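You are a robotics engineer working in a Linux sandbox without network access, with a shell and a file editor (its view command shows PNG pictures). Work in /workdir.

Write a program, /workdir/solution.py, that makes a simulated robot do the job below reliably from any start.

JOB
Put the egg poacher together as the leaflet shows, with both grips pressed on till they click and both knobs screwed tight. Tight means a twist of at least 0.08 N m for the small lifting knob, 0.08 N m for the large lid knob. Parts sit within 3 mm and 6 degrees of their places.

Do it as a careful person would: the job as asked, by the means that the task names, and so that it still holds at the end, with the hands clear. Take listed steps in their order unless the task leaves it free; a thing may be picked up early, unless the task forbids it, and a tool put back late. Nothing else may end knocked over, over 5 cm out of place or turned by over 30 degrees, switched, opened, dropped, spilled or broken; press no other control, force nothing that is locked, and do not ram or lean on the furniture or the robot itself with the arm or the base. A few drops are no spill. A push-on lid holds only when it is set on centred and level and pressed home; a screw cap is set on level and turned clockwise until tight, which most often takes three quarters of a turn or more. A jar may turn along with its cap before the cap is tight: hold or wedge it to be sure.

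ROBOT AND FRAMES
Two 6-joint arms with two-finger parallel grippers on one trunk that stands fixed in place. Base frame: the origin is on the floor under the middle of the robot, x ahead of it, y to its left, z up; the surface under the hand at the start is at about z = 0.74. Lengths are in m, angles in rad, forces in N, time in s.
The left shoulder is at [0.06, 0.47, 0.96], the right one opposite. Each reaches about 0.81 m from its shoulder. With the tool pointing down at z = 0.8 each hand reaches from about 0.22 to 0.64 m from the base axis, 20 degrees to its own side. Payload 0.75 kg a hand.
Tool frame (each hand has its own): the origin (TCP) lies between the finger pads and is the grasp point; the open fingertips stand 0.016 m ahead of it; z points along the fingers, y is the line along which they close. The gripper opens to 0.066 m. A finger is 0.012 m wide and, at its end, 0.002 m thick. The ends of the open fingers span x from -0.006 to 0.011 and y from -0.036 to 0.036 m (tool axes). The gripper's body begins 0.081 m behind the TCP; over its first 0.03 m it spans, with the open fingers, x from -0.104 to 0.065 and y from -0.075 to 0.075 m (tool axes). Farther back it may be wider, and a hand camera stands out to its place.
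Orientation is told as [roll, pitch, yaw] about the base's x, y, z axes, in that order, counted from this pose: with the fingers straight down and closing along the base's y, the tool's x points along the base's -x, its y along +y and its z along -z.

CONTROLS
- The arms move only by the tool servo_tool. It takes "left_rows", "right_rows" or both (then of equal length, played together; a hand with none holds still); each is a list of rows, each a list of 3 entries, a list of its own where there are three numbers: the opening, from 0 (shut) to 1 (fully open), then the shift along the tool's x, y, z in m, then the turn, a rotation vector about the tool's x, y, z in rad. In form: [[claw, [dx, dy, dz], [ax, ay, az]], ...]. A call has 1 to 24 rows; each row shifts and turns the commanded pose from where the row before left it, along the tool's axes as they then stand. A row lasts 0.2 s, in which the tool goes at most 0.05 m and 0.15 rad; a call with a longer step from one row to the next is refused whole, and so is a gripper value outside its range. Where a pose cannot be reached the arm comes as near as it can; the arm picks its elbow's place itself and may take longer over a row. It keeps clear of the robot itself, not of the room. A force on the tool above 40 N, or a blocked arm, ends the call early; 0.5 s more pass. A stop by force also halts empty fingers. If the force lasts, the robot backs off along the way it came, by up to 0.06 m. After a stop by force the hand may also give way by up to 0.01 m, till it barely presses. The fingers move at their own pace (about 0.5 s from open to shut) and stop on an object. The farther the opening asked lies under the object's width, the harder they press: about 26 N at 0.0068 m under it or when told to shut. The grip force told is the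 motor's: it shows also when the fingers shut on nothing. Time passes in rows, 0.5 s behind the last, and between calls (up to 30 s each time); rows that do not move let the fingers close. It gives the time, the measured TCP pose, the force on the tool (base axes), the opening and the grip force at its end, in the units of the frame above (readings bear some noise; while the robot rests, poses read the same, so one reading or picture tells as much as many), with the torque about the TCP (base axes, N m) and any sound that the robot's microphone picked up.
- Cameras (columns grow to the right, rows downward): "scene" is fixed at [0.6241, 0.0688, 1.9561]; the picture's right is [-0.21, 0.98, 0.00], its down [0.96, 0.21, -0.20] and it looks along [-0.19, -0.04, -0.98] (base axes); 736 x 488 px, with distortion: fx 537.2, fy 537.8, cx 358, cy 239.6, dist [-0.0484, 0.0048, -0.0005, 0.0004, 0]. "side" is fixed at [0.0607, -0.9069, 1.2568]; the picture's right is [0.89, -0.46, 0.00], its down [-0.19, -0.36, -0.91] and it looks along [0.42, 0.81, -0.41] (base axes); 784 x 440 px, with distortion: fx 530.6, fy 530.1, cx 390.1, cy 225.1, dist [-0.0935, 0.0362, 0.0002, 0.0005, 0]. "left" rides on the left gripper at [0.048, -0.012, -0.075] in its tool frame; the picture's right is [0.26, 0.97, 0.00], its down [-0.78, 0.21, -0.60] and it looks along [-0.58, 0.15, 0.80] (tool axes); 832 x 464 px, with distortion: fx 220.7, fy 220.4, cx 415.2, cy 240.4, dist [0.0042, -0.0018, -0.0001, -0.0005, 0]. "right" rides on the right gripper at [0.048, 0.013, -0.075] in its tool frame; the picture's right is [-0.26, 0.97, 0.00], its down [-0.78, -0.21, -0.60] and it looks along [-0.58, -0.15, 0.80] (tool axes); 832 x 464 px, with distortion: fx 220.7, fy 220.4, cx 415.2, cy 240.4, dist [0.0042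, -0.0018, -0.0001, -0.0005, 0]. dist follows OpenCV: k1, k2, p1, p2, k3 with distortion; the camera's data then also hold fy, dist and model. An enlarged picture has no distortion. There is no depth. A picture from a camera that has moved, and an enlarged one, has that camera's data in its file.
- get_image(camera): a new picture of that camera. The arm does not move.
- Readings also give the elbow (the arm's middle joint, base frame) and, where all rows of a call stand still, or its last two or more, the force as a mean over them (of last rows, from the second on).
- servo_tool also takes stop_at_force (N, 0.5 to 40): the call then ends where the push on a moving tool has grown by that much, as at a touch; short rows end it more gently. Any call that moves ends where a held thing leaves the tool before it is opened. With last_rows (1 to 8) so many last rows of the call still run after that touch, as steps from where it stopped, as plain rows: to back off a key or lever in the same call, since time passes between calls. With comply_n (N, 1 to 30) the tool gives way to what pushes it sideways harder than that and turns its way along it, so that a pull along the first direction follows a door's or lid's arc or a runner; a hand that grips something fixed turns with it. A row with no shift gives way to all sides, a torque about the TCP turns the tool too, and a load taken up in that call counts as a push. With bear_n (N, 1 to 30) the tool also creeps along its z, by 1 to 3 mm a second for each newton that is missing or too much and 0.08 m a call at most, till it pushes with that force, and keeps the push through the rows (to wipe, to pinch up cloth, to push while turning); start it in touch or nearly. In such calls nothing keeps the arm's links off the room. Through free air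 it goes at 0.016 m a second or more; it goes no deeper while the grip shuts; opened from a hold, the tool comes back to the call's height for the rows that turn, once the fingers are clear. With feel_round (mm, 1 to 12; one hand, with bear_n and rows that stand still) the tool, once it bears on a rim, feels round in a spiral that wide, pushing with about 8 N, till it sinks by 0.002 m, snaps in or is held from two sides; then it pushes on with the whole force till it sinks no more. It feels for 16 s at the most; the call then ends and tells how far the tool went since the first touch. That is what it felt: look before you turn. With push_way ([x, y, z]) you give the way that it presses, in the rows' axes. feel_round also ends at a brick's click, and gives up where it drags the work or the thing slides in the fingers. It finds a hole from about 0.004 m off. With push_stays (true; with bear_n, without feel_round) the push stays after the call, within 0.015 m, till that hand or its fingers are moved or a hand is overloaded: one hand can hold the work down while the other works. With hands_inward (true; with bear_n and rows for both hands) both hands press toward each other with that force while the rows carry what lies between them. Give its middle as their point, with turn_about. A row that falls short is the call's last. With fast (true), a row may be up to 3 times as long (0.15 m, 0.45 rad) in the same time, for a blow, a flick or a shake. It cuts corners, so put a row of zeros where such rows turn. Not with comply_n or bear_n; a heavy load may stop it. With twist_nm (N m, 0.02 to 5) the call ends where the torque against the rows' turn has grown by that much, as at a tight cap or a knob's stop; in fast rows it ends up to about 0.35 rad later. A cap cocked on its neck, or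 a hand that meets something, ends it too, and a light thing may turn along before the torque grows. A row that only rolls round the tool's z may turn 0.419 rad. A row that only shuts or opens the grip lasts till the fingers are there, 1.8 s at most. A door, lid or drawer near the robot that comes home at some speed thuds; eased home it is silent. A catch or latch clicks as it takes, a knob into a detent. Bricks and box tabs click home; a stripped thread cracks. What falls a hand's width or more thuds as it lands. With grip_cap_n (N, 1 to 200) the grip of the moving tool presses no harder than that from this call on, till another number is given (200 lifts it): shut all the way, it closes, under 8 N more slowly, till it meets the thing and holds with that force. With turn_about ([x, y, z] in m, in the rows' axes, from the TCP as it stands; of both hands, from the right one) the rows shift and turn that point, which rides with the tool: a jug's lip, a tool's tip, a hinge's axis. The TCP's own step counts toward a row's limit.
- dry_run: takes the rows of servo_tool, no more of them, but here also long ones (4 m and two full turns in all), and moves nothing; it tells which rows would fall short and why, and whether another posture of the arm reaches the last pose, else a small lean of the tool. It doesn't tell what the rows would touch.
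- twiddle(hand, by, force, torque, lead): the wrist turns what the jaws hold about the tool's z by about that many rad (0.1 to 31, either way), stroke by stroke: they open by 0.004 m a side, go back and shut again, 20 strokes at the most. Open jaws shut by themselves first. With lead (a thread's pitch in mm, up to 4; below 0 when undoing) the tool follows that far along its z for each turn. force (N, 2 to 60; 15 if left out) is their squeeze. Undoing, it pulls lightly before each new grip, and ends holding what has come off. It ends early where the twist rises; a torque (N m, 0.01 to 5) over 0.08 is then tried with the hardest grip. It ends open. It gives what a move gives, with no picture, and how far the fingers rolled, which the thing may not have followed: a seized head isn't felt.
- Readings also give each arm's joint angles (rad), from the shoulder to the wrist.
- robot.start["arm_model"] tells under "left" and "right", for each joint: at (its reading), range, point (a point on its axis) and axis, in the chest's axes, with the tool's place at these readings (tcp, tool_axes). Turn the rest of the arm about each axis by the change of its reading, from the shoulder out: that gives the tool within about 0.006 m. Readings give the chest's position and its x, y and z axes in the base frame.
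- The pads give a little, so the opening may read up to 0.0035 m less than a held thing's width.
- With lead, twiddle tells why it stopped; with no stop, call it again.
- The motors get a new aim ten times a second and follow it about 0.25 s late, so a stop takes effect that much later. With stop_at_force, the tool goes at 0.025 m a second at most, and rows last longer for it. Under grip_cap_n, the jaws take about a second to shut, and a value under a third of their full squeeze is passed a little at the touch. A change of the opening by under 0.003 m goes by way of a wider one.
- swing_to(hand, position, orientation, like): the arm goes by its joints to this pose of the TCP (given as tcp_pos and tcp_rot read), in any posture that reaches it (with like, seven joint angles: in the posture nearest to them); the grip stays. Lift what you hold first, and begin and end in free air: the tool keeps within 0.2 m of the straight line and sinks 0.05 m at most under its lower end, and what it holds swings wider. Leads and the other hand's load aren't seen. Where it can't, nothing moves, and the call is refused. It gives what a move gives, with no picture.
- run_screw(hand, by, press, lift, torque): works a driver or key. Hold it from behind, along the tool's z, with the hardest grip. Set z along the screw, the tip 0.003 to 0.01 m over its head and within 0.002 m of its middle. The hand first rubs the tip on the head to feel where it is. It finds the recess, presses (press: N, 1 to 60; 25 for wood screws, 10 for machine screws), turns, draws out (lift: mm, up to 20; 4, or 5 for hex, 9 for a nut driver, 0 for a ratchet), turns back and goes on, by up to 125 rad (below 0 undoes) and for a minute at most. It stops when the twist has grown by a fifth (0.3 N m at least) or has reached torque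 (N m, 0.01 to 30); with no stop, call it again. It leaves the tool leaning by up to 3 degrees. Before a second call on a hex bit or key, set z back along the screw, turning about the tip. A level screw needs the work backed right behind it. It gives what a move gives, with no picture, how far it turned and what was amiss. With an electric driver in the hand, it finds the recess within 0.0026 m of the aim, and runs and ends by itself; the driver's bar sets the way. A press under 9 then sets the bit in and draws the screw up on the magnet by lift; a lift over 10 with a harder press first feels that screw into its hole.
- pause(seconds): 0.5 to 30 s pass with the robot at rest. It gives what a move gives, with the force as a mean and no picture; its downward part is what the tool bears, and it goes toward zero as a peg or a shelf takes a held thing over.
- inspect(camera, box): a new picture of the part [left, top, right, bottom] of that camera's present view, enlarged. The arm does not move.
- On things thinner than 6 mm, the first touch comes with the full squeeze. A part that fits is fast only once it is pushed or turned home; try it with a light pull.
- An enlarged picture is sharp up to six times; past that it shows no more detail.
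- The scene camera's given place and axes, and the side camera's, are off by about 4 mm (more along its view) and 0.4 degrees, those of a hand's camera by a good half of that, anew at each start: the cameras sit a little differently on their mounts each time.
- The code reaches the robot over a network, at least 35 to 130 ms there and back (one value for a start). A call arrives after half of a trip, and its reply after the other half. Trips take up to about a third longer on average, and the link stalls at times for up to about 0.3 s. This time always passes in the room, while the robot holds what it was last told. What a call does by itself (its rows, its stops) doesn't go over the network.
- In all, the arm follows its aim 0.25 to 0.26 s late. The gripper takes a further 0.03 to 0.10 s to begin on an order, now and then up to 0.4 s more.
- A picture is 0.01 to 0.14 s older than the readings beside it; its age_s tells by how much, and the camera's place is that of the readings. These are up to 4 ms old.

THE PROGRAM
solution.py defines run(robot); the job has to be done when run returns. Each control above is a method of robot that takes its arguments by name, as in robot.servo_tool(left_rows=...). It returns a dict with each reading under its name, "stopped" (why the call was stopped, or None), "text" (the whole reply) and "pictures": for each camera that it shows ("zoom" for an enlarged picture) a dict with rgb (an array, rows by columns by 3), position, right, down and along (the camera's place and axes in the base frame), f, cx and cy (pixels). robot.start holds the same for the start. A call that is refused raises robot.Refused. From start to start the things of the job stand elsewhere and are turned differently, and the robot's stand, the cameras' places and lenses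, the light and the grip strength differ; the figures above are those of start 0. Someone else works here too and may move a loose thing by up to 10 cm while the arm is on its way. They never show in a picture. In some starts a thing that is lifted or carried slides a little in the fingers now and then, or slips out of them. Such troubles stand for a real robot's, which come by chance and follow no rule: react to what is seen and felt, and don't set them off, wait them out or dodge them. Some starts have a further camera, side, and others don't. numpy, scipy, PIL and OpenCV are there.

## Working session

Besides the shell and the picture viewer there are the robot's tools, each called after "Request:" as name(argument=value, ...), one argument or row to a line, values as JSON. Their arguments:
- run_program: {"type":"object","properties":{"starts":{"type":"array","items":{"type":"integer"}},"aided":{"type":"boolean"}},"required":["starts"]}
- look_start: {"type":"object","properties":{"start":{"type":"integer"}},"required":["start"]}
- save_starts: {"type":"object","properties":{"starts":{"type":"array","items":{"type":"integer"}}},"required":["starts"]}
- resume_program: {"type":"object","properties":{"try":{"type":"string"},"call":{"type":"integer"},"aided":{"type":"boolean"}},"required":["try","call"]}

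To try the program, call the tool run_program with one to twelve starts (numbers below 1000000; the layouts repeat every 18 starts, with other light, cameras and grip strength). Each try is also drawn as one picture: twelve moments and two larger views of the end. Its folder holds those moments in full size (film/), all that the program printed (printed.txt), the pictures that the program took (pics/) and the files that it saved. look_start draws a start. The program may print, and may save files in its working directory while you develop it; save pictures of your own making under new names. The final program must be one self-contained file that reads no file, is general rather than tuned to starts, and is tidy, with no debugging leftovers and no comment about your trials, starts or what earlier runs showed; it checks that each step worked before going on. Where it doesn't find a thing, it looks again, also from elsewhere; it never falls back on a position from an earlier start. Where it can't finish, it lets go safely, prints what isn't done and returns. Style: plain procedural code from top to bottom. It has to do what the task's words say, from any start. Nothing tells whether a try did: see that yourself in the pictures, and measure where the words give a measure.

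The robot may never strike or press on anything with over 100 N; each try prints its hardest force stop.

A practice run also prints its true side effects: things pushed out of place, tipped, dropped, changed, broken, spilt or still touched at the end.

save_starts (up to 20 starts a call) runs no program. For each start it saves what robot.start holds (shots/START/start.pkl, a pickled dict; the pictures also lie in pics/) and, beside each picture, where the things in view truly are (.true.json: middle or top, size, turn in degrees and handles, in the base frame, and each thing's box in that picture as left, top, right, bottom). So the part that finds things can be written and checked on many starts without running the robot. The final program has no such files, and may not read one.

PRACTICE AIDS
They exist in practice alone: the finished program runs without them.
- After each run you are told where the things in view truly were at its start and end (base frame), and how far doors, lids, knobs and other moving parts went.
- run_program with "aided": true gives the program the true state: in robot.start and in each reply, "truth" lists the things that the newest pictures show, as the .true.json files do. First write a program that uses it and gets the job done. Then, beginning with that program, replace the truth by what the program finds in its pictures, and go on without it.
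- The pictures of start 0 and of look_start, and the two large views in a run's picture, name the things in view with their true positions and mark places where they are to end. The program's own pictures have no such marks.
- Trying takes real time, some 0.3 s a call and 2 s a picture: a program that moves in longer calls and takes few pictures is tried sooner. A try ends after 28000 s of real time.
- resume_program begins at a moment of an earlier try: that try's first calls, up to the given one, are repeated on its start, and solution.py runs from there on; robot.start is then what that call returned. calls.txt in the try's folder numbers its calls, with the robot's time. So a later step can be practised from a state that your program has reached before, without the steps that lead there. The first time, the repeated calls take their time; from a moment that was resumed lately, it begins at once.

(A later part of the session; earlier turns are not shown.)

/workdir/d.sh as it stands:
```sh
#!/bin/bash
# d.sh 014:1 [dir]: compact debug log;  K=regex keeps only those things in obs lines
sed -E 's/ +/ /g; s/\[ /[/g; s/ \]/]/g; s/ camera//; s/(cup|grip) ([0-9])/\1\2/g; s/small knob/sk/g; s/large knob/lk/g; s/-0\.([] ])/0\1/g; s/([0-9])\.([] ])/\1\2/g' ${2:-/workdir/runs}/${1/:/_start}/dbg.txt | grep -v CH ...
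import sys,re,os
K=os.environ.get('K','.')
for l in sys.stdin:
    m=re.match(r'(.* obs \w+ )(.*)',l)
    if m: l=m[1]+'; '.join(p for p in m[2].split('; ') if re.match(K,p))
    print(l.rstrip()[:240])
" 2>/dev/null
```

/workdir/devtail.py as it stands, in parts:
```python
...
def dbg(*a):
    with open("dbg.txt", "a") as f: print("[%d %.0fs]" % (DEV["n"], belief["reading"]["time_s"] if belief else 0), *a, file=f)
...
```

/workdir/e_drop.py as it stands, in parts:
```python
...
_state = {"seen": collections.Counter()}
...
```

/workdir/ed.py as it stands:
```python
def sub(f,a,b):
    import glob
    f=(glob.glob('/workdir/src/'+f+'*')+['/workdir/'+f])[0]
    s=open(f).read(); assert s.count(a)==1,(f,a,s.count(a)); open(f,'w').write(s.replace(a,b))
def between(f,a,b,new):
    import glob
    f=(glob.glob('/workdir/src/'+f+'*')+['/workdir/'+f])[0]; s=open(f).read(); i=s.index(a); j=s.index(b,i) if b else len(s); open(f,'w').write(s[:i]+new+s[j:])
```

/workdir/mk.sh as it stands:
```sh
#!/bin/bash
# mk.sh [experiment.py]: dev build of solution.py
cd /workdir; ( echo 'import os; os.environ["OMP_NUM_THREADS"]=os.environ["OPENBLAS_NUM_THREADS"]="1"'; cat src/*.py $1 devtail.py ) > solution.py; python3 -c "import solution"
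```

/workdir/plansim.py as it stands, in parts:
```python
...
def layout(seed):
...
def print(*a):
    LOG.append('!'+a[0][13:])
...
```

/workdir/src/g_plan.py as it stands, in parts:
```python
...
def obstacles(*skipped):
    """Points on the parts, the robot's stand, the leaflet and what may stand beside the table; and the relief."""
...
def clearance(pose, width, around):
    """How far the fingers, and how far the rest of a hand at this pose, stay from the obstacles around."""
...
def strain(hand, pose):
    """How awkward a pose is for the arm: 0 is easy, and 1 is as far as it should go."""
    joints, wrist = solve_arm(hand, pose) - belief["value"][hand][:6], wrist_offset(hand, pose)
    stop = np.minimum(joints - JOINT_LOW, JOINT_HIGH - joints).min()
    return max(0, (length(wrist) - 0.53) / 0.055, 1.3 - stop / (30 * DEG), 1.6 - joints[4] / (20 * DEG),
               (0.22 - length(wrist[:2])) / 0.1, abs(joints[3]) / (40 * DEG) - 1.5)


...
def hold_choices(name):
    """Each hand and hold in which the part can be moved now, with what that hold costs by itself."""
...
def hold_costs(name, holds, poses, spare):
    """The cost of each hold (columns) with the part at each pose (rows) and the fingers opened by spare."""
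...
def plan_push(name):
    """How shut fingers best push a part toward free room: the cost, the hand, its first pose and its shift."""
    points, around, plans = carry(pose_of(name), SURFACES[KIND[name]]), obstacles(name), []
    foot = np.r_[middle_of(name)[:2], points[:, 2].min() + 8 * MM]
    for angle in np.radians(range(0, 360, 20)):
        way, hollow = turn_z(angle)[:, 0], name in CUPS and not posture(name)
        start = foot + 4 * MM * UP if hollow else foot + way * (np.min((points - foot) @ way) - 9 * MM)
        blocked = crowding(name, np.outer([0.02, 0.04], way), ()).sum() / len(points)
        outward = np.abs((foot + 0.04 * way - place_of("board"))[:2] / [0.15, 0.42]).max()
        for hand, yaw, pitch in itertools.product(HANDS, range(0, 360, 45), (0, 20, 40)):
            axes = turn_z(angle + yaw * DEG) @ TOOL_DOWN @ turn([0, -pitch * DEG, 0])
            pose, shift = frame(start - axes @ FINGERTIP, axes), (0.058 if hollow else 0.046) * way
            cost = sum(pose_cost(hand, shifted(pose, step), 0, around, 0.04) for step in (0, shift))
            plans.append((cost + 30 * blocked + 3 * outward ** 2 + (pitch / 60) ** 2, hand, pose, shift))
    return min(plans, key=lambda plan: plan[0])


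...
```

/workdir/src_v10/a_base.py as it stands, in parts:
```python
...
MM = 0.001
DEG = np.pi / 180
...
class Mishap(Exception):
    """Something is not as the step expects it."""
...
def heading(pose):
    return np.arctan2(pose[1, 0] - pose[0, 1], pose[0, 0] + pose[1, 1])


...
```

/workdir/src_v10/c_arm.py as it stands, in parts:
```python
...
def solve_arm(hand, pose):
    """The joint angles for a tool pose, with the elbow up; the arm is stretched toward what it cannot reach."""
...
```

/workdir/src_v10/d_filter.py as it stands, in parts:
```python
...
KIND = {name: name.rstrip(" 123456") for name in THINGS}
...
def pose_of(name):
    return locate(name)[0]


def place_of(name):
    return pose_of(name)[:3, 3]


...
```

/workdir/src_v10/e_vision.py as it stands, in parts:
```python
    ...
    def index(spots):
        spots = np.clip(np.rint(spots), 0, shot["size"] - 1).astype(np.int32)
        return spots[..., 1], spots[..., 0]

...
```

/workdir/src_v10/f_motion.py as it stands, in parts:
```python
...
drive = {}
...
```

```bash
cd /workdir && python3 - <<'E'
from ed import *
sub('g',"range(0, 360, 45), (0, 20, 40)):","range(0, 360, 45), (-35, 0, 20, 40, 55)):")
E
(timeout 560 python3 plansim.py '(1045,1118,1094,1026,1032)' > /tmp/a.txt 2>&1 & timeout 560 python3 plansim.py '(1071,1040,1093,1101,1036)' > /tmp/b.txt 2>&1; wait); cat /tmp/a.txt /tmp/b.txt
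cat > t17.py <<'E'
exec(open('plansim.py').read().split("def print")[0])
ims=[]
for seed,n in ((58,'grip 1'),(25,'grip 2'),(73,'grip 1'),(1026,'grip 1'),(1032,'grip 2'),(1040,'grip 2'),(1082,'grip 1'),(1093,'grip 1'),(1101,'grip 1'),(1103,'grip 2'),(1136,'grip 1'),(1033,'grip 1')):
    layout(seed); H=hold_choices(n); around=obstacles(n); c=hold_costs(n,H,[pose_of(n)],8*MM)[0]; h,hold,_=H[np.argmin(c)]; p=pose_of(n)@hold
    print(seed,n,'%.0f'%c.min(),place_of(n)-place_of('board'),round(heading(pose_of(n))/DEG),'strain %.2f'%strain(h,p),'clear',np.array(clearance(p,.034,around))/MM,np.round(solve_arm(h,p)/DEG))
E
python3 t17.py
```

```text
1045 [0.52 0.05] plate[0.55 0.4 ] grip 1[0.51 0.62] lid[ 0.63 -0.39] slide[-10. -80.] PUSH grip 1 6 at [0.51 0.62] ! no hand can bring the grip 1 to its place. PUSH grip 1 6 at [0.54 0.61] grip 1(l 34+1) T cup 3(l 0+12) cup 4(r 0+13) T rest:cup 5(r 0+0) cup 5(r 0+13)
1118 [0.52 0.06] plate[0.55 0.43] lid[ 0.61 -0.34] grip 1[0.34 0.6 ] slide[-10. -50.] PUSH grip 1 5 at [0.34 0.6 ] T T cup 3(r 0+12)
1094 [0.44 0.05] lid[ 0.55 -0.34] large knob[0.27 0.05] PUSH grip 1 5 at [0.34 0.59] T
1026 [0.51 0.05] plate[0.58 0.41] large knob[0.33 0.01] grip 2[ 0.42 -0.45] PUSH grip 1 6 at [0.33 0.48] cup 4(r 0+15) T cup 6(r 1+13)
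1032 [0.42 0.07] small knob[0.25 0.13] grip 1[0.24 0.56] pan[0.49 0.15] slide[-20. -60.] PUSH grip 2 5 at [ 0.25 -0.42] T T
1071 [0.52 0.04] grip 1[0.48 0.6 ] plate[0.61 0.39] PUSH grip 1 5 at [0.48 0.6 ] grip 1(l 34+0) T cup 4(r 0+16) T cup 6(r 0+13)
1040 [ 0.51 -0.01] grip 1[0.42 0.44] small knob[ 0.36 -0.06] large knob[ 0.31 -0.08] PUSH grip 2 5 at [ 0.33 -0.55] cup 1(l 0+12) T
1093 [0.47 0.02] pan[ 0.53 -0.04] large knob[ 0.28 -0.01] grip 1[0.32 0.48] PUSH grip 1 4 at [0.32 0.48] T T
1101 [ 0.52 -0.01] large knob[ 0.34 -0.1 ] small knob[ 0.38 -0.02] lid[ 0.59 -0.35] PUSH grip 1 5 at [0.42 0.53] T cup 3(l 0+12) T
1036 [ 0.52 -0.02] grip 1[0.48 0.46] large knob[ 0.33 -0.03] pan[ 0.56 -0.07] slide[-20.  40.] T T PUSH cup 3 1 at [0.44 0.1 ] cup 3(r 17+15)
58 grip 1 35 [-0.16  0.54  0.  ] 95 strain 1.11 clear [ 6.01 -3.15] [  16.   16.  142.  -21.    8. -149.]
25 grip 2 36 [-0.08 -0.54  0.  ] -92 strain 0.00 clear [ 6.01 -3.54] [-12.  29. 113.  -3.  52.  -8.]
73 grip 1 26 [-0.18  0.52  0.  ] 98 strain 1.08 clear [ 6.01 -1.24] [  11.   14.  144.   -3.   12. -174.]
1026 grip 1 42 [-0.19  0.43  0.  ] -177 strain 0.31 clear [-1.06 36.68] [ 21.  21. 136. -40.  39. 143.]
1032 grip 2 10 [-0.17 -0.5   0.  ] -152 strain 0.44 clear [6.01 2.13] [   1.   12.  149.   29.   29. -144.]
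1040 grip 2 44 [-0.18 -0.54  0.  ] 75 strain 0.00 clear [ 6.   -5.39] [-16.  20. 130.  -0.  35.  -1.]
1082 grip 1 33 [-0.17  0.54  0.  ] 96 strain 0.94 clear [ 6.02 -2.84] [ 42.  12. 153. -98.  12. 133.]
1093 grip 1 45 [-0.15  0.47  0.  ] 91 strain 0.13 clear [-1.2 40.6] [  3.  16. 139.   0.  25.   2.]
1101 grip 1 35 [-0.1   0.54  0.  ] 94 strain 0.25 clear [ 6.02 -3.39] [ 8. 38. 97.  2. 65.  3.]
1103 grip 2 36 [-0.14 -0.55  0.  ] 64 strain 0.92 clear [ 6.01 -3.47] [ -10.   18.  138.  -22.   11. -144.]
1136 grip 1 27 [-0.14  0.52  0.  ] -90 strain 0.25 clear [ 6.   -1.63] [ 14.  21. 128.  -3.  26.  16.]
1033 grip 1 26 [-0.09  0.52  0.  ] -86 strain 1.10 clear [ 6.02 -1.08] [  6.  21. 131.  -4.   7.   6.]
```

```bash
cd /workdir && cat runs/0{14,15,20,21,23,30,31,32}_*/printed.txt | sed -E 's/[0-9]+/N/g' | sort | uniq -c | sort -rn | cut -c1-170 | head -40; grep -l "left the tool" runs/0{14,15,20,21,23,30,31,32}_*/printed.txt; cat e_drop.py
```

```text
     70 The poacher is put together.
     43 Trying again: the cup N lies otherwise than planned.
     24 Trying again: the grip N is not where it was.
     18 Trying again: the cup N is out of its place.
     18 Trying again: no hand can move the grip N.
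     14 Trying again: the grip N lies otherwise than planned.
     12 Trying again: the cup N is not where it was.
     10 Trying again: no hand can bring the cup N to its place.
      8 Trying again: the fingers missed the grip N.
      7 Trying again: cannot see the small knob.
      6 Trying again: the small knob is not where it was.
      6 Trying again: cannot see the plate.
      6 Trying again: cannot see the large knob.
      5 Trying again: the grip N did not click on.
      5 Trying again: the cups do not sit true.
      5 Trying again: stopped in row N (left hand): the held thing left the tool; the commanded pose is now the measured one.
      4 Trying again: no hand can bring the lid to its place.
      3 Trying again: the lid lies otherwise than planned.
      3 Trying again: stopped in row N (right hand): the force on the tool passed its limit at N N (the readings are from after the stop); the commanded pose is now the m
      2 Trying again: the small knob is not on its stud.
      2 Trying again: the lid is not where it was.
      2 Trying again: the lid does not lie flat in the pan.
      2 Trying again: the left hand fell short of its aim.
      2 Trying again: the fingers missed the plate.
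      2 Trying again: stopped in row N (right hand): the held thing left the tool; the commanded pose is now the measured one.
      2 Stopped: the small knob is not where it was. Not done: screwing on the lifting knob, setting in the cups, putting on the lid, screwing on the lid knob, centring t
      2 Stopped: the grip N is not where it was. Not done: pressing on the first grip, pressing on the second grip, laying in the cup plate, screwing on the lifting knob,
      2 Stopped: the cup N lies otherwise than planned. Not done: setting in the cups, putting on the lid, screwing on the lid knob, the last check.
      2 Stopped: the cup N is out of its place. Not done: the last check.
      2 Stopped: no hand can move the grip N. Not done: pressing on the second grip, laying in the cup plate, screwing on the lifting knob, setting in the cups, putting o
      1 Trying again: the pan is not where it was.
      1 Trying again: the lid is not where it should be.
      1 Trying again: the lid does not sit in its place.
      1 Trying again: the large knob is not where it was.
      1 Trying again: the large knob is not on its stud.
      1 Trying again: the grip N does not go in.
      1 Trying again: the fingers missed the lid.
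      1 The right hand is not clear: no hand can move the grip N.
      1 The left hand is not clear: stopped in row N (left hand): the force on the tool passed its limit at N N (the readings are from after the stop); the commanded pose
      1 Stopped: the pan is not where it should be. Not done: pressing on the second grip, laying in the cup plate, screwing on the lifting knob, setting in the cups, put
runs/014_start7/printed.txt
runs/015_start7/printed.txt
runs/020_start14/printed.txt
runs/020_start16/printed.txt
runs/020_start9/printed.txt
runs/031_start151263/printed.txt
runs/031_start730742/printed.txt

# development only: lets go of chosen parts on the way, to exercise the recovery
import re
_DROPS = [{"grip": 0.35, "cup": 0.8, "large knob": 0.5}, {"small knob": 0.85, "lid": 0.3}, {"grip": 1.0, "cup": 1.0, "large knob": 1.0},
          {"small knob": 0.4, "cup": 0.4, "lid": 1.0}, {"grip": 0.7, "small knob": 1.0, "lid": 0.7}, {"cup": 0.65, "large knob": 0.8, "plate": 0.8}]
_convey = convey
_state = {"seen": collections.Counter()}
def convey(hand, name, goal):
    if "plan" not in _state:
        m = re.search(r"start(\d+)", os.getcwd())
        n = int(m[1]) if m else int(abs(drive["robot"].start["left_force"][0] * 10 + drive["robot"].start["left_tcp_pos"][0] * 1e4))
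        _state["plan"] = dict(_DROPS[n % 6]); dbg("DROPPLAN", os.getcwd(), _state["plan"])
    kind = KIND[name]; _state["seen"][kind] += 1
    if kind in _state["plan"] and _state["seen"][kind] >= (3 if kind == "cup" else 1):
        f = _state["plan"].pop(kind)
        global follow
        keep = follow
        follow = lambda h, track, **o: keep(h, track[:max(2, int(round(f * len(track))))], **o)
        try: _convey(hand, name, goal)
        finally: follow = keep
        dbg("DROP", name, f, place_of(name) / MM); print("test drop", name)
        play(hand, [], opening=width_of(name) + 0.012); play(hand, [], opening=0)
        raise Mishap("test drop")
    _convey(hand, name, goal)
```

```bash
cd /workdir && for r in 014:7 015:7 020:14 020:16 020:9 031:151263; do echo == $r; K=zz ./d.sh $r | grep -vE " obs |cand|other" | grep -B3 -A3 "servo_tool.*left the tool" | grep -E "PLAN|lift|left the tool \[|find|inhand|>>" | cut -c1-110; done
```

```text
== 014:7
[288 328s] PLAN plate left cost 1.0 pitch 30
[298 345s] inhand [0.56 0.06 -0.2 0.27 -0.1 0.02] 0.0182
[299 345s] >> servo_tool stopped in row 17 (left hand): the held thing left the tool; the commanded pose is no
[320 358s] find plate 0.60 None
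[329 367s] find plate 0.60 None
== 015:7
[119 158s] find plate 0.93 (array([534., 350., 752]), 11, 0, 12)
[129 158s] PLAN plate left cost 0.6 pitch 30
[142 177s] inhand [-0.39 0.02 -0.94 0.06 -0.37 -0.03] 0.0185
[143 177s] >> servo_tool stopped in row 14 (left hand): the held thing left the tool; the commanded pose is no
[153 189s] find plate 0.92 (array([530., 267., 795]), 20, 22, 0)
[163 189s] PLAN plate left cost 0.6 pitch 30
== 020:14
[90 131s] PLAN plate left cost 1.0 pitch 35
[99 146s] lift [0 0 20]
[102 147s] inhand [0.07 0.05 0.55 -0.03 -0.36 0.07] 0.0181
[103 147s] >> servo_tool stopped in row 8 (left hand): the held thing left the tool; the commanded pose is now
[114 159s] find plate 0.88 (array([623., 349., 752]), -26, 0, 12)
[124 159s] PLAN plate left cost 1.0 pitch 40
== 020:16
[109 150s] PLAN plate left cost 0.7 pitch 35
[118 165s] lift [0 0 20]
[121 166s] inhand [-0.25 0.07 0.56 -0.39 -0.45 -0.57] 0.0183
[122 166s] >> servo_tool stopped in row 7 (left hand): the held thing left the tool; the commanded pose is now
[128 178s] find plate 0.95 (array([573., 281., 752]), -30, 0, 12)
[138 178s] PLAN plate left cost 0.7 pitch 35
== 020:9
[498 670s] >> servo_tool stopped in row 1 (left hand): the held thing left the tool; the commanded pose is now
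== 031:151263
[563 796s] PLAN lid right cost 0.6 pitch 35
[571 807s] lift [0 0 20]
[574 809s] inhand [-1.29 -0.25 0.66 0.24 -0.63 0.15] 0.0217
[575 809s] >> servo_tool stopped in row 20 (right hand): the held thing left the tool; the commanded pose is n
[580 821s] find lid 0.94 (array([517., -138., 790]), 1, 20, 1)
```

```bash
cd /workdir && python3 - <<'E'
s=open('e_drop.py').read()
a=s.index('        m = re.search'); b=s.index('    kind = KIND[name]')
s=s[:a]+'''        R = np.random.default_rng(int(abs(drive["robot"].start["left_tcp_pos"][0] * 1e4 + drive["robot"].start["right_tcp_pos"][2] * 1e7)))
        _state["plan"] = {"plate": round(R.uniform(0.45, 1), 2), "lid": round(R.uniform(0.45, 1), 2), str(R.choice(["grip", "cup", "cup", "small knob", "large knob"])): round(R.uniform(0.2, 1), 2)}
        dbg("DROPPLAN", _state["plan"])
'''+s[b:]
s=s.replace('; print("test drop", name)','').replace('Mishap("test drop")','Mishap("test drop %s %s" % (name, f))')
open('e_drop2.py','w').write(s)
E
./mk.sh e_drop2.py
```

```text
(no output)
```

Request:
run_program(
  starts=[1,2,3,5,6,8,9,11,12,13,15,17],
)

```text
start 1: the program ran to its end; ended at 1089 s after 776 calls; force stops 0; side effects: none; picture: runs/033_start1/film.png
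truly, at the start (base frame, m): poaching pan middle [0.508, 0.005, 0.784], turned -90.0 degrees; cup plate middle [0.483, 0.431, 0.764], turned 87.0 degrees; poaching cup middle [0.298, 0.341, 0.776], turned 153.0 degrees; poaching cup middle [0.336, 0.222, 0.776], turned 90.0 degrees; poaching cup middle [0.336, 0.122, 0.776], turned 90.0 degrees; poaching cup middle [0.334, -0.108, 0.776], turned -90.0 degrees; poaching cup middle [0.333, -0.208, 0.776], turned -90.0 degrees; poaching cup middle [0.332, -0.308, 0.776], turned -90.0 degrees; poacher lid middle [0.538, -0.396, 0.787], turned -20.0 degrees; pan grip middle [0.31, 0.437, 0.763], turned 13.0 degrees; pan grip middle [0.272, -0.474, 0.751], turned -174.0 degrees; small lifting knob middle [0.316, 0.021, 0.765], turned 178.0 degrees; large lid knob middle [0.332, -0.029, 0.766], turned -90.0 degrees; long beech board middle [0.463, 0.006, 0.746], turned -90.0 degrees
truly, at the end (base frame, m): poaching pan middle [0.499, 0.007, 0.784], turned -89.0 degrees; cup plate middle [0.498, 0.007, 0.811], turned -149.0 degrees; poaching cup middle [0.535, 0.074, 0.799], turned 60.0 degrees; poaching cup middle [0.462, 0.073, 0.799], turned 120.0 degrees; poaching cup middle [0.574, 0.008, 0.799], turned 1.0 degrees; poaching cup middle [0.461, -0.058, 0.799], turned -121.0 degrees; poaching cup middle [0.422, 0.007, 0.799], turned -180.0 degrees; poaching cup middle [0.536, -0.057, 0.799], turned -61.0 degrees; poacher lid middle [0.5, 0.007, 0.844], turned -75.0 degrees; pan grip middle [0.496, 0.157, 0.814], turned 91.0 degrees; pan grip middle [0.501, -0.143, 0.814], turned 91.0 degrees; small lifting knob middle [0.498, 0.007, 0.827], turned 59.0 degrees; large lid knob middle [0.5, 0.007, 0.884], turned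 -68.0 degrees; long beech board middle [0.463, 0.006, 0.746], turned -90.0 degrees
Trying again: test drop grip 1 0.33.
Trying again: test drop plate 0.53.
Trying again: test drop lid 0.66.
Trying again: the fingers missed the lid.
The poacher is put together.

start 2: the program ran to its end; ended at 1243 s after 936 calls; force stops 0; side effects: none; picture: runs/033_start2/film.png
truly, at the start (base frame, m): poaching pan middle [0.554, 0.006, 0.784], turned 82.0 degrees; cup plate middle [0.562, 0.35, 0.764], turned 94.0 degrees; poaching cup middle [0.319, 0.497, 0.764], turned -32.0 degrees; poaching cup middle [0.335, 0.214, 0.776], turned 92.0 degrees; poaching cup middle [0.338, 0.114, 0.776], turned 92.0 degrees; poaching cup middle [0.349, -0.071, 0.776], turned 165.0 degrees; poaching cup middle [0.347, -0.216, 0.776], turned -88.0 degrees; poaching cup middle [0.35, -0.316, 0.776], turned -88.0 degrees; poacher lid middle [0.581, -0.385, 0.786], turned 116.0 degrees; pan grip middle [0.391, 0.383, 0.763], turned 55.0 degrees; pan grip middle [0.327, -0.431, 0.763], turned -33.0 degrees; small lifting knob middle [0.344, 0.293, 0.765], turned 74.0 degrees; large lid knob middle [0.319, 0.029, 0.766], turned 58.0 degrees; long beech board middle [0.469, 0.002, 0.746], turned -88.0 degrees
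truly, at the end (base frame, m): poaching pan middle [0.542, -0.029, 0.784], turned 74.0 degrees; cup plate middle [0.541, -0.028, 0.811], turned 14.0 degrees; poaching cup middle [0.525, 0.045, 0.799], turned 104.0 degrees; poaching cup middle [0.614, -0.049, 0.799], turned -16.0 degrees; poaching cup middle [0.597, 0.024, 0.799], turned 44.0 degrees; poaching cup middle [0.558, -0.102, 0.799], turned -76.0 degrees; poaching cup middle [0.487, -0.08, 0.799], turned -137.0 degrees; poaching cup middle [0.469, -0.007, 0.799], turned 162.0 degrees; poacher lid middle [0.541, -0.03, 0.844], turned -170.0 degrees; pan grip middle [0.584, 0.115, 0.814], turned -107.0 degrees; pan grip middle [0.5, -0.173, 0.814], turned -106.0 degrees; small lifting knob middle [0.541, -0.028, 0.827], turned 13.0 degrees; large lid knob middle [0.541, -0.03, 0.884], turned -12.0 degrees; long beech board middle [0.469, 0.003, 0.746], turned -88.0 degrees
Trying again: test drop grip 1 0.42.
Trying again: test drop plate 0.6.
Trying again: test drop lid 0.45.
Trying again: the pan is not where it should be.
The poacher is put together.

start 3: the program ran to its end; ended at 1062 s after 753 calls; force stops 0; side effects: none; picture: runs/033_start3/film.png
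truly, at the start (base frame, m): poaching pan middle [0.528, 0.062, 0.784], turned -93.0 degrees; cup plate middle [0.537, 0.404, 0.764], turned 104.0 degrees; poaching cup middle [0.342, 0.34, 0.776], turned 90.0 degrees; poaching cup middle [0.342, 0.24, 0.776], turned 90.0 degrees; poaching cup middle [0.342, 0.14, 0.776], turned 90.0 degrees; poaching cup middle [0.342, -0.09, 0.776], turned -90.0 degrees; poaching cup middle [0.342, -0.19, 0.776], turned -90.0 degrees; poaching cup middle [0.358, -0.294, 0.776], turned 153.0 degrees; poacher lid middle [0.587, -0.364, 0.785], turned -104.0 degrees; pan grip middle [0.346, 0.53, 0.751], turned -75.0 degrees; pan grip middle [0.355, -0.48, 0.751], turned 140.0 degrees; small lifting knob middle [0.34, 0.061, 0.765], turned -90.0 degrees; large lid knob middle [0.51, -0.157, 0.766], turned 93.0 degrees; long beech board middle [0.47, 0.025, 0.746], turned -90.0 degrees
truly, at the end (base frame, m): poaching pan middle [0.522, 0.06, 0.784], turned -92.0 degrees; cup plate middle [0.523, 0.059, 0.811], turned -153.0 degrees; poaching cup middle [0.564, 0.123, 0.799], turned 57.0 degrees; poaching cup middle [0.488, 0.126, 0.799], turned 119.0 degrees; poaching cup middle [0.598, 0.054, 0.799], turned -3.0 degrees; poaching cup middle [0.482, -0.005, 0.799], turned -124.0 degrees; poaching cup middle [0.556, -0.008, 0.799], turned -63.0 degrees; poaching cup middle [0.448, 0.062, 0.799], turned 177.0 degrees; poacher lid middle [0.521, 0.062, 0.844], turned -47.0 degrees; pan grip middle [0.529, 0.21, 0.814], turned -93.0 degrees; pan grip middle [0.516, -0.09, 0.814], turned -92.0 degrees; small lifting knob middle [0.523, 0.059, 0.827], turned 133.0 degrees; large lid knob middle [0.521, 0.062, 0.884], turned 46.0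 degrees; long beech board middle [0.47, 0.025, 0.746], turned -90.0 degrees
Trying again: test drop plate 0.55.
Trying again: test drop cup 5 0.48.
Trying again: the cup 1 is not where it was.
Trying again: test drop lid 0.85.
The poacher is put together.

start 5: the program ran to its end; ended at 1226 s after 876 calls; force stops 0; side effects: none; picture: runs/033_start5/film.png
truly, at the start (base frame, m): poaching pan middle [0.565, 0.075, 0.784], turned -90.0 degrees; cup plate middle [0.595, 0.424, 0.764], turned 87.0 degrees; poaching cup middle [0.378, 0.458, 0.776], turned 151.0 degrees; poaching cup middle [0.378, 0.292, 0.776], turned 56.0 degrees; poaching cup middle [0.353, 0.148, 0.776], turned -88.0 degrees; poaching cup middle [0.392, -0.04, 0.776], turned -90.0 degrees; poaching cup middle [0.382, -0.25, 0.776], turned -17.0 degrees; poaching cup middle [0.355, -0.401, 0.764], turned 0.0 degrees; poacher lid middle [0.614, -0.295, 0.787], turned 173.0 degrees; pan grip middle [0.427, 0.563, 0.751], turned 7.0 degrees; pan grip middle [0.42, -0.167, 0.763], turned 112.0 degrees; small lifting knob middle [0.329, 0.08, 0.753], turned -102.0 degrees; large lid knob middle [0.39, 0.039, 0.766], turned -90.0 degrees; long beech board middle [0.52, 0.075, 0.746], turned -90.0 degrees
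truly, at the end (base frame, m): poaching pan middle [0.552, 0.016, 0.784], turned -89.0 degrees; cup plate middle [0.551, 0.017, 0.811], turned -150.0 degrees; poaching cup middle [0.589, -0.05, 0.799], turned -60.0 degrees; poaching cup middle [0.628, 0.016, 0.799], turned 0.0 degrees; poaching cup middle [0.589, 0.082, 0.799], turned 58.0 degrees; poaching cup middle [0.514, 0.083, 0.799], turned 120.0 degrees; poaching cup middle [0.476, 0.017, 0.799], turned -179.0 degrees; poaching cup middle [0.513, -0.049, 0.799], turned -121.0 degrees; poacher lid middle [0.551, 0.017, 0.844], turned -64.0 degrees; pan grip middle [0.551, 0.166, 0.814], turned -90.0 degrees; pan grip middle [0.554, -0.134, 0.814], turned 91.0 degrees; small lifting knob middle [0.551, 0.017, 0.827], turned 47.0 degrees; large lid knob middle [0.551, 0.017, 0.884], turned -148.0 degrees; long beech board middle [0.52, 0.075, 0.746], turned -90.0 degrees
Trying again: test drop plate 0.97.
Trying again: test drop cup 3 0.48.
Trying again: test drop lid 0.84.
The poacher is put together.

start 6: the program ran to its end; ended at 1119 s after 826 calls; force stops 0; side effects: none; picture: runs/033_start6/film.png
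truly, at the start (base frame, m): poaching pan middle [0.515, 0.025, 0.784], turned -90.0 degrees; cup plate middle [0.55, 0.379, 0.764], turned 155.0 degrees; poaching cup middle [0.319, 0.347, 0.776], turned 101.0 degrees; poaching cup middle [0.327, 0.245, 0.776], turned -21.0 degrees; poaching cup middle [0.342, 0.14, 0.776], turned 90.0 degrees; poaching cup middle [0.342, -0.09, 0.776], turned -90.0 degrees; poaching cup middle [0.342, -0.19, 0.776], turned -90.0 degrees; poaching cup middle [0.312, -0.307, 0.776], turned 56.0 degrees; poacher lid middle [0.515, -0.293, 0.787], turned -90.0 degrees; pan grip middle [0.274, 0.466, 0.753], turned -69.0 degrees; pan grip middle [0.336, -0.412, 0.763], turned 14.0 degrees; small lifting knob middle [0.34, 0.061, 0.765], turned -90.0 degrees; large lid knob middle [0.34, -0.011, 0.766], turned -90.0 degrees; long beech board middle [0.47, 0.025, 0.746], turned -90.0 degrees
truly, at the end (base frame, m): poaching pan middle [0.505, 0.026, 0.784], turned -92.0 degrees; cup plate middle [0.504, 0.026, 0.811], turned 27.0 degrees; poaching cup middle [0.469, 0.093, 0.799], turned 118.0 degrees; poaching cup middle [0.58, 0.023, 0.799], turned -2.0 degrees; poaching cup middle [0.545, 0.09, 0.799], turned 57.0 degrees; poaching cup middle [0.463, -0.037, 0.799], turned -123.0 degrees; poaching cup middle [0.428, 0.03, 0.799], turned 177.0 degrees; poaching cup middle [0.538, -0.041, 0.799], turned -62.0 degrees; poacher lid middle [0.504, 0.028, 0.844], turned -107.0 degrees; pan grip middle [0.51, 0.176, 0.814], turned -92.0 degrees; pan grip middle [0.5, -0.124, 0.814], turned 89.0 degrees; small lifting knob middle [0.504, 0.026, 0.827], turned 103.0 degrees; large lid knob middle [0.504, 0.028, 0.884], turned -150.0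 degrees; long beech board middle [0.47, 0.025, 0.746], turned -90.0 degrees
Trying again: test drop plate 0.75.
Trying again: test drop cup 2 0.74.
Trying again: test drop lid 0.65.
The poacher is put together.

start 8: the program ran to its end; ended at 1196 s after 904 calls; force stops 0; side effects: none; picture: runs/033_start8/film.png
truly, at the start (base frame, m): poaching pan middle [0.524, 0.062, 0.784], turned -90.0 degrees; cup plate middle [0.599, 0.44, 0.764], turned 86.0 degrees; poaching cup middle [0.351, 0.377, 0.776], turned 90.0 degrees; poaching cup middle [0.337, 0.276, 0.776], turned 106.0 degrees; poaching cup middle [0.351, 0.177, 0.776], turned 90.0 degrees; poaching cup middle [0.351, -0.053, 0.776], turned -90.0 degrees; poaching cup middle [0.351, -0.153, 0.776], turned -90.0 degrees; poaching cup middle [0.351, -0.253, 0.776], turned -90.0 degrees; poacher lid middle [0.529, -0.309, 0.787], turned -1.0 degrees; pan grip middle [0.377, 0.487, 0.763], turned 178.0 degrees; pan grip middle [0.314, -0.406, 0.759], turned 131.0 degrees; small lifting knob middle [0.278, -0.066, 0.753], turned 89.0 degrees; large lid knob middle [0.312, 0.042, 0.766], turned 43.0 degrees; long beech board middle [0.479, 0.062, 0.746], turned -90.0 degrees
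truly, at the end (base frame, m): poaching pan middle [0.515, 0.065, 0.784], turned -89.0 degrees; cup plate middle [0.514, 0.066, 0.811], turned -89.0 degrees; poaching cup middle [0.439, 0.065, 0.799], turned -179.0 degrees; poaching cup middle [0.551, 0.133, 0.799], turned 61.0 degrees; poaching cup middle [0.59, 0.067, 0.799], turned 1.0 degrees; poaching cup middle [0.477, -0.001, 0.799], turned -119.0 degrees; poaching cup middle [0.553, 0.001, 0.799], turned -61.0 degrees; poaching cup middle [0.475, 0.131, 0.799], turned 121.0 degrees; poacher lid middle [0.515, 0.066, 0.844], turned 86.0 degrees; pan grip middle [0.511, 0.215, 0.814], turned -89.0 degrees; pan grip middle [0.518, -0.085, 0.814], turned -88.0 degrees; small lifting knob middle [0.514, 0.066, 0.827], turned 1.0 degrees; large lid knob middle [0.515, 0.066, 0.884], turned -3.0 degrees; long beech board middle [0.479, 0.062, 0.746], turned -90.0 degrees
Trying again: the grip 1 is not where it was.
Trying again: test drop plate 0.49.
Trying again: test drop small knob 0.49.
Trying again: test drop lid 0.63.
The poacher is put together.

start 9: the program ran to its end; ended at 1067 s after 787 calls; force stops 0; side effects: none; picture: runs/033_start9/film.png
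truly, at the start (base frame, m): poaching pan middle [0.51, 0.019, 0.784], turned -90.0 degrees; cup plate middle [0.539, 0.341, 0.764], turned -18.0 degrees; poaching cup middle [0.321, 0.34, 0.776], turned -19.0 degrees; poaching cup middle [0.339, 0.235, 0.776], turned 90.0 degrees; poaching cup middle [0.338, 0.135, 0.776], turned 90.0 degrees; poaching cup middle [0.337, -0.095, 0.776], turned -90.0 degrees; poaching cup middle [0.319, -0.194, 0.776], turned -1.0 degrees; poaching cup middle [0.335, -0.295, 0.776], turned -90.0 degrees; poacher lid middle [0.552, -0.375, 0.786], turned 159.0 degrees; pan grip middle [0.309, 0.502, 0.753], turned 105.0 degrees; pan grip middle [0.309, -0.407, 0.763], turned -169.0 degrees; small lifting knob middle [0.301, 0.066, 0.765], turned -82.0 degrees; large lid knob middle [0.335, -0.016, 0.766], turned -90.0 degrees; long beech board middle [0.465, 0.02, 0.746], turned -90.0 degrees
truly, at the end (base frame, m): poaching pan middle [0.5, 0.022, 0.784], turned -90.0 degrees; cup plate middle [0.5, 0.023, 0.811], turned 149.0 degrees; poaching cup middle [0.575, 0.022, 0.799], turned -1.0 degrees; poaching cup middle [0.463, 0.089, 0.799], turned 119.0 degrees; poaching cup middle [0.539, 0.088, 0.799], turned 60.0 degrees; poaching cup middle [0.462, -0.041, 0.799], turned -120.0 degrees; poaching cup middle [0.424, 0.025, 0.799], turned 180.0 degrees; poaching cup middle [0.537, -0.044, 0.799], turned -61.0 degrees; poacher lid middle [0.499, 0.023, 0.844], turned 70.0 degrees; pan grip middle [0.5, 0.172, 0.814], turned 90.0 degrees; pan grip middle [0.499, -0.128, 0.814], turned -90.0 degrees; small lifting knob middle [0.5, 0.023, 0.827], turned 158.0 degrees; large lid knob middle [0.499, 0.023, 0.884], turned -133.0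 degrees; long beech board middle [0.465, 0.02, 0.746], turned -90.0 degrees
Trying again: test drop plate 0.59.
Trying again: test drop cup 6 0.38.
Trying again: test drop lid 0.64.
The poacher is put together.

start 11: the program ran to its end; ended at 1193 s after 833 calls; force stops 0; side effects: none; picture: runs/033_start11/film.png
truly, at the start (base frame, m): poaching pan middle [0.528, 0.006, 0.784], turned -89.0 degrees; cup plate middle [0.561, 0.317, 0.764], turned -9.0 degrees; poaching cup middle [0.351, 0.319, 0.776], turned 91.0 degrees; poaching cup middle [0.329, 0.217, 0.776], turned -32.0 degrees; poaching cup middle [0.354, 0.119, 0.776], turned 91.0 degrees; poaching cup middle [0.356, -0.111, 0.776], turned -89.0 degrees; poaching cup middle [0.329, -0.483, 0.764], turned -123.0 degrees; poaching cup middle [0.358, -0.311, 0.776], turned -89.0 degrees; poacher lid middle [0.578, -0.343, 0.787], turned 7.0 degrees; pan grip middle [0.338, 0.424, 0.763], turned 137.0 degrees; pan grip middle [0.326, -0.198, 0.763], turned 3.0 degrees; small lifting knob middle [0.352, 0.04, 0.765], turned -89.0 degrees; large lid knob middle [0.33, -0.032, 0.766], turned -59.0 degrees; long beech board middle [0.483, 0.005, 0.746], turned -89.0 degrees
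truly, at the end (base frame, m): poaching pan middle [0.517, 0.01, 0.784], turned -89.0 degrees; cup plate middle [0.517, 0.011, 0.811], turned -149.0 degrees; poaching cup middle [0.553, 0.077, 0.799], turned 61.0 degrees; poaching cup middle [0.593, 0.014, 0.799], turned 3.0 degrees; poaching cup middle [0.477, 0.076, 0.799], turned 123.0 degrees; poaching cup middle [0.481, -0.055, 0.799], turned -120.0 degrees; poaching cup middle [0.556, -0.053, 0.799], turned -60.0 degrees; poaching cup middle [0.442, 0.009, 0.799], turned -178.0 degrees; poacher lid middle [0.516, 0.011, 0.844], turned 13.0 degrees; pan grip middle [0.513, 0.16, 0.814], turned -89.0 degrees; pan grip middle [0.521, -0.14, 0.814], turned -88.0 degrees; small lifting knob middle [0.517, 0.011, 0.827], turned 132.0 degrees; large lid knob middle [0.516, 0.011, 0.884], turned -43.0 degrees
Trying again: test drop plate 0.66.
Trying again: test drop cup 4 0.93.
Trying again: test drop lid 0.68.
The poacher is put together.

start 12: the program ran to its end; ended at 1116 s after 796 calls; force stops 0; side effects: none; picture: runs/033_start12/film.png
truly, at the start (base frame, m): poaching pan middle [0.512, 0.025, 0.784], turned -89.0 degrees; cup plate middle [0.559, 0.359, 0.764], turned 6.0 degrees; poaching cup middle [0.315, 0.371, 0.776], turned 67.0 degrees; poaching cup middle [0.315, 0.259, 0.776], turned 176.0 degrees; poaching cup middle [0.323, 0.08, 0.776], turned -143.0 degrees; poaching cup middle [0.31, -0.096, 0.776], turned -3.0 degrees; poaching cup middle [0.342, -0.192, 0.776], turned -89.0 degrees; poaching cup middle [0.334, -0.289, 0.776], turned -99.0 degrees; poacher lid middle [0.528, -0.382, 0.787], turned 92.0 degrees; pan grip middle [0.351, 0.568, 0.751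], turned 135.0 degrees; pan grip middle [0.315, -0.373, 0.763], turned 114.0 degrees; small lifting knob middle [0.42, -0.181, 0.765], turned 68.0 degrees; large lid knob middle [0.335, 0.176, 0.766], turned -80.0 degrees; long beech board middle [0.467, 0.025, 0.746], turned -89.0 degrees
truly, at the end (base frame, m): poaching pan middle [0.507, -0.011, 0.784], turned -92.0 degrees; cup plate middle [0.507, -0.011, 0.811], turned -152.0 degrees; poaching cup middle [0.473, 0.056, 0.799], turned 118.0 degrees; poaching cup middle [0.547, 0.053, 0.799], turned 58.0 degrees; poaching cup middle [0.583, -0.014, 0.799], turned -2.0 degrees; poaching cup middle [0.468, -0.075, 0.799], turned -122.0 degrees; poaching cup middle [0.432, -0.008, 0.799], turned 178.0 degrees; poaching cup middle [0.542, -0.077, 0.799], turned -62.0 degrees; poacher lid middle [0.506, -0.012, 0.844], turned 99.0 degrees; pan grip middle [0.511, 0.138, 0.814], turned 88.0 degrees; pan grip middle [0.503, -0.161, 0.814], turned 89.0 degrees; small lifting knob middle [0.507, -0.011, 0.827], turned -88.0 degrees; large lid knob middle [0.506, -0.012, 0.884], turned 178.0 degrees; long beech board middle [0.467, 0.024, 0.746], turned -89.0 degrees
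Trying again: test drop grip 1 0.62.
Trying again: test drop plate 0.58.
Trying again: test drop lid 0.46.
Trying again: the pan is not where it should be.
The poacher is put together.

start 13: the program ran to its end; ended at 1101 s after 790 calls; force stops 0; side effects: none; picture: runs/033_start13/film.png
truly, at the start (base frame, m): poaching pan middle [0.523, 0.018, 0.784], turned -88.0 degrees; cup plate middle [0.544, 0.419, 0.764], turned 77.0 degrees; poaching cup middle [0.329, 0.386, 0.776], turned -119.0 degrees; poaching cup middle [0.342, 0.227, 0.776], turned 92.0 degrees; poaching cup middle [0.346, 0.127, 0.776], turned 92.0 degrees; poaching cup middle [0.307, 0.011, 0.776], turned 86.0 degrees; poaching cup middle [0.439, -0.21, 0.776], turned 102.0 degrees; poaching cup middle [0.348, -0.288, 0.776], turned 16.0 degrees; poacher lid middle [0.557, -0.395, 0.787], turned -84.0 degrees; pan grip middle [0.313, 0.513, 0.751], turned -99.0 degrees; pan grip middle [0.333, -0.461, 0.758], turned -177.0 degrees; small lifting knob middle [0.284, 0.099, 0.753], turned 110.0 degrees; large lid knob middle [0.383, -0.372, 0.766], turned 96.0 degrees; long beech board middle [0.478, 0.017, 0.746], turned -88.0 degrees
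truly, at the end (base frame, m): poaching pan middle [0.516, 0.022, 0.784], turned -88.0 degrees; cup plate middle [0.515, 0.023, 0.811], turned -149.0 degrees; poaching cup middle [0.591, 0.025, 0.799], turned 2.0 degrees; poaching cup middle [0.551, 0.089, 0.799], turned 60.0 degrees; poaching cup middle [0.555, -0.04, 0.799], turned -58.0 degrees; poaching cup middle [0.479, -0.044, 0.799], turned -119.0 degrees; poaching cup middle [0.476, 0.088, 0.799], turned 121.0 degrees; poaching cup middle [0.439, 0.021, 0.799], turned -178.0 degrees; poacher lid middle [0.515, 0.023, 0.844], turned -133.0 degrees; pan grip middle [0.51, 0.171, 0.814], turned 92.0 degrees; pan grip middle [0.522, -0.128, 0.814], turned -87.0 degrees; small lifting knob middle [0.515, 0.023, 0.827], turned -115.0 degrees; large lid knob middle [0.515, 0.023, 0.884], turned 16.0 degrees; long beech board middle [0.478, 0.017, 0.746], turned -88.0 degrees
Trying again: test drop grip 1 0.46.
Trying again: test drop plate 0.59.
Trying again: test drop lid 0.63.
The poacher is put together.

start 15: the program ran to its end; ended at 1318 s after 1014 calls; force stops 0; side effects: none; picture: runs/033_start15/film.png
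truly, at the start (base frame, m): poaching pan middle [0.565, 0.025, 0.784], turned -90.0 degrees; cup plate middle [0.592, 0.437, 0.764], turned -178.0 degrees; poaching cup middle [0.392, 0.304, 0.776], turned -61.0 degrees; poaching cup middle [0.519, 0.26, 0.776], turned -98.0 degrees; poaching cup middle [0.358, 0.177, 0.776], turned 126.0 degrees; poaching cup middle [0.392, -0.09, 0.776], turned -90.0 degrees; poaching cup middle [0.371, -0.197, 0.776], turned -30.0 degrees; poaching cup middle [0.392, -0.29, 0.776], turned -90.0 degrees; poacher lid middle [0.605, -0.347, 0.787], turned -101.0 degrees; pan grip middle [0.356, 0.497, 0.753], turned -59.0 degrees; pan grip middle [0.373, -0.447, 0.758], turned -60.0 degrees; small lifting knob middle [0.618, 0.225, 0.765], turned -92.0 degrees; large lid knob middle [0.354, -0.005, 0.766], turned 14.0 degrees; long beech board middle [0.52, 0.025, 0.746], turned -90.0 degrees
truly, at the end (base frame, m): poaching pan middle [0.55, 0.031, 0.784], turned -91.0 degrees; cup plate middle [0.551, 0.031, 0.811], turned 29.0 degrees; poaching cup middle [0.589, 0.097, 0.799], turned 58.0 degrees; poaching cup middle [0.514, 0.098, 0.799], turned 120.0 degrees; poaching cup middle [0.626, 0.03, 0.799], turned 0.0 degrees; poaching cup middle [0.512, -0.034, 0.799], turned -120.0 degrees; poaching cup middle [0.474, 0.033, 0.799], turned 179.0 degrees; poaching cup middle [0.586, -0.036, 0.799], turned -63.0 degrees; poacher lid middle [0.55, 0.032, 0.844], turned -110.0 degrees; pan grip middle [0.553, 0.181, 0.814], turned -91.0 degrees; pan grip middle [0.548, -0.119, 0.814], turned 89.0 degrees; small lifting knob middle [0.551, 0.031, 0.827], turned -121.0 degrees; large lid knob middle [0.55, 0.032, 0.884], turned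 -59.0 degrees
Trying again: the grip 2 is not where it was.
Trying again: test drop plate 0.89.
Trying again: test drop small knob 0.26.
Trying again: test drop lid 0.79.
The poacher is put together.

start 17: the program ran to its end; ended at 1015 s after 733 calls; force stops 0; side effects: none; picture: runs/033_start17/film.png
truly, at the start (base frame, m): poaching pan middle [0.515, 0.025, 0.784], turned -90.0 degrees; cup plate middle [0.567, 0.384, 0.764], turned 178.0 degrees; poaching cup middle [0.321, 0.408, 0.776], turned 86.0 degrees; poaching cup middle [0.342, 0.24, 0.776], turned 90.0 degrees; poaching cup middle [0.33, 0.132, 0.776], turned -99.0 degrees; poaching cup middle [0.342, -0.09, 0.776], turned -90.0 degrees; poaching cup middle [0.31, -0.18, 0.776], turned 98.0 degrees; poaching cup middle [0.311, -0.288, 0.776], turned -140.0 degrees; poacher lid middle [0.527, -0.362, 0.787], turned 4.0 degrees; pan grip middle [0.391, 0.499, 0.758], turned -58.0 degrees; pan grip middle [0.308, -0.441, 0.759], turned -155.0 degrees; small lifting knob middle [0.528, 0.22, 0.765], turned 166.0 degrees; large lid knob middle [0.34, -0.011, 0.766], turned -90.0 degrees; long beech board middle [0.47, 0.025, 0.746], turned -90.0 degrees
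truly, at the end (base frame, m): poaching pan middle [0.509, 0.026, 0.784], turned -89.0 degrees; cup plate middle [0.508, 0.027, 0.811], turned 91.0 degrees; poaching cup middle [0.545, 0.092, 0.799], turned 61.0 degrees; poaching cup middle [0.47, 0.092, 0.799], turned 120.0 degrees; poaching cup middle [0.583, 0.029, 0.799], turned 1.0 degrees; poaching cup middle [0.547, -0.039, 0.799], turned -59.0 degrees; poaching cup middle [0.432, 0.026, 0.799], turned -179.0 degrees; poaching cup middle [0.472, -0.039, 0.799], turned -120.0 degrees; poacher lid middle [0.508, 0.027, 0.844], turned -56.0 degrees; pan grip middle [0.505, 0.176, 0.814], turned -89.0 degrees; pan grip middle [0.512, -0.124, 0.814], turned -89.0 degrees; small lifting knob middle [0.508, 0.027, 0.827], turned 136.0 degrees; large lid knob middle [0.508, 0.027, 0.884], turned -151.0 degrees; long beech board middle [0.47, 0.025, 0.746], turned -90.0 degrees
Trying again: the small knob is not where it was.
Trying again: test drop plate 0.75.
Trying again: test drop small knob 0.58.
Trying again: stopped in row 11 (right hand): the held thing left the tool; the commanded pose is now the measured one.
Trying again: stopped in row 11 (right hand): the held thing left the tool; the commanded pose is now the measured one.
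The poacher is put together.
```

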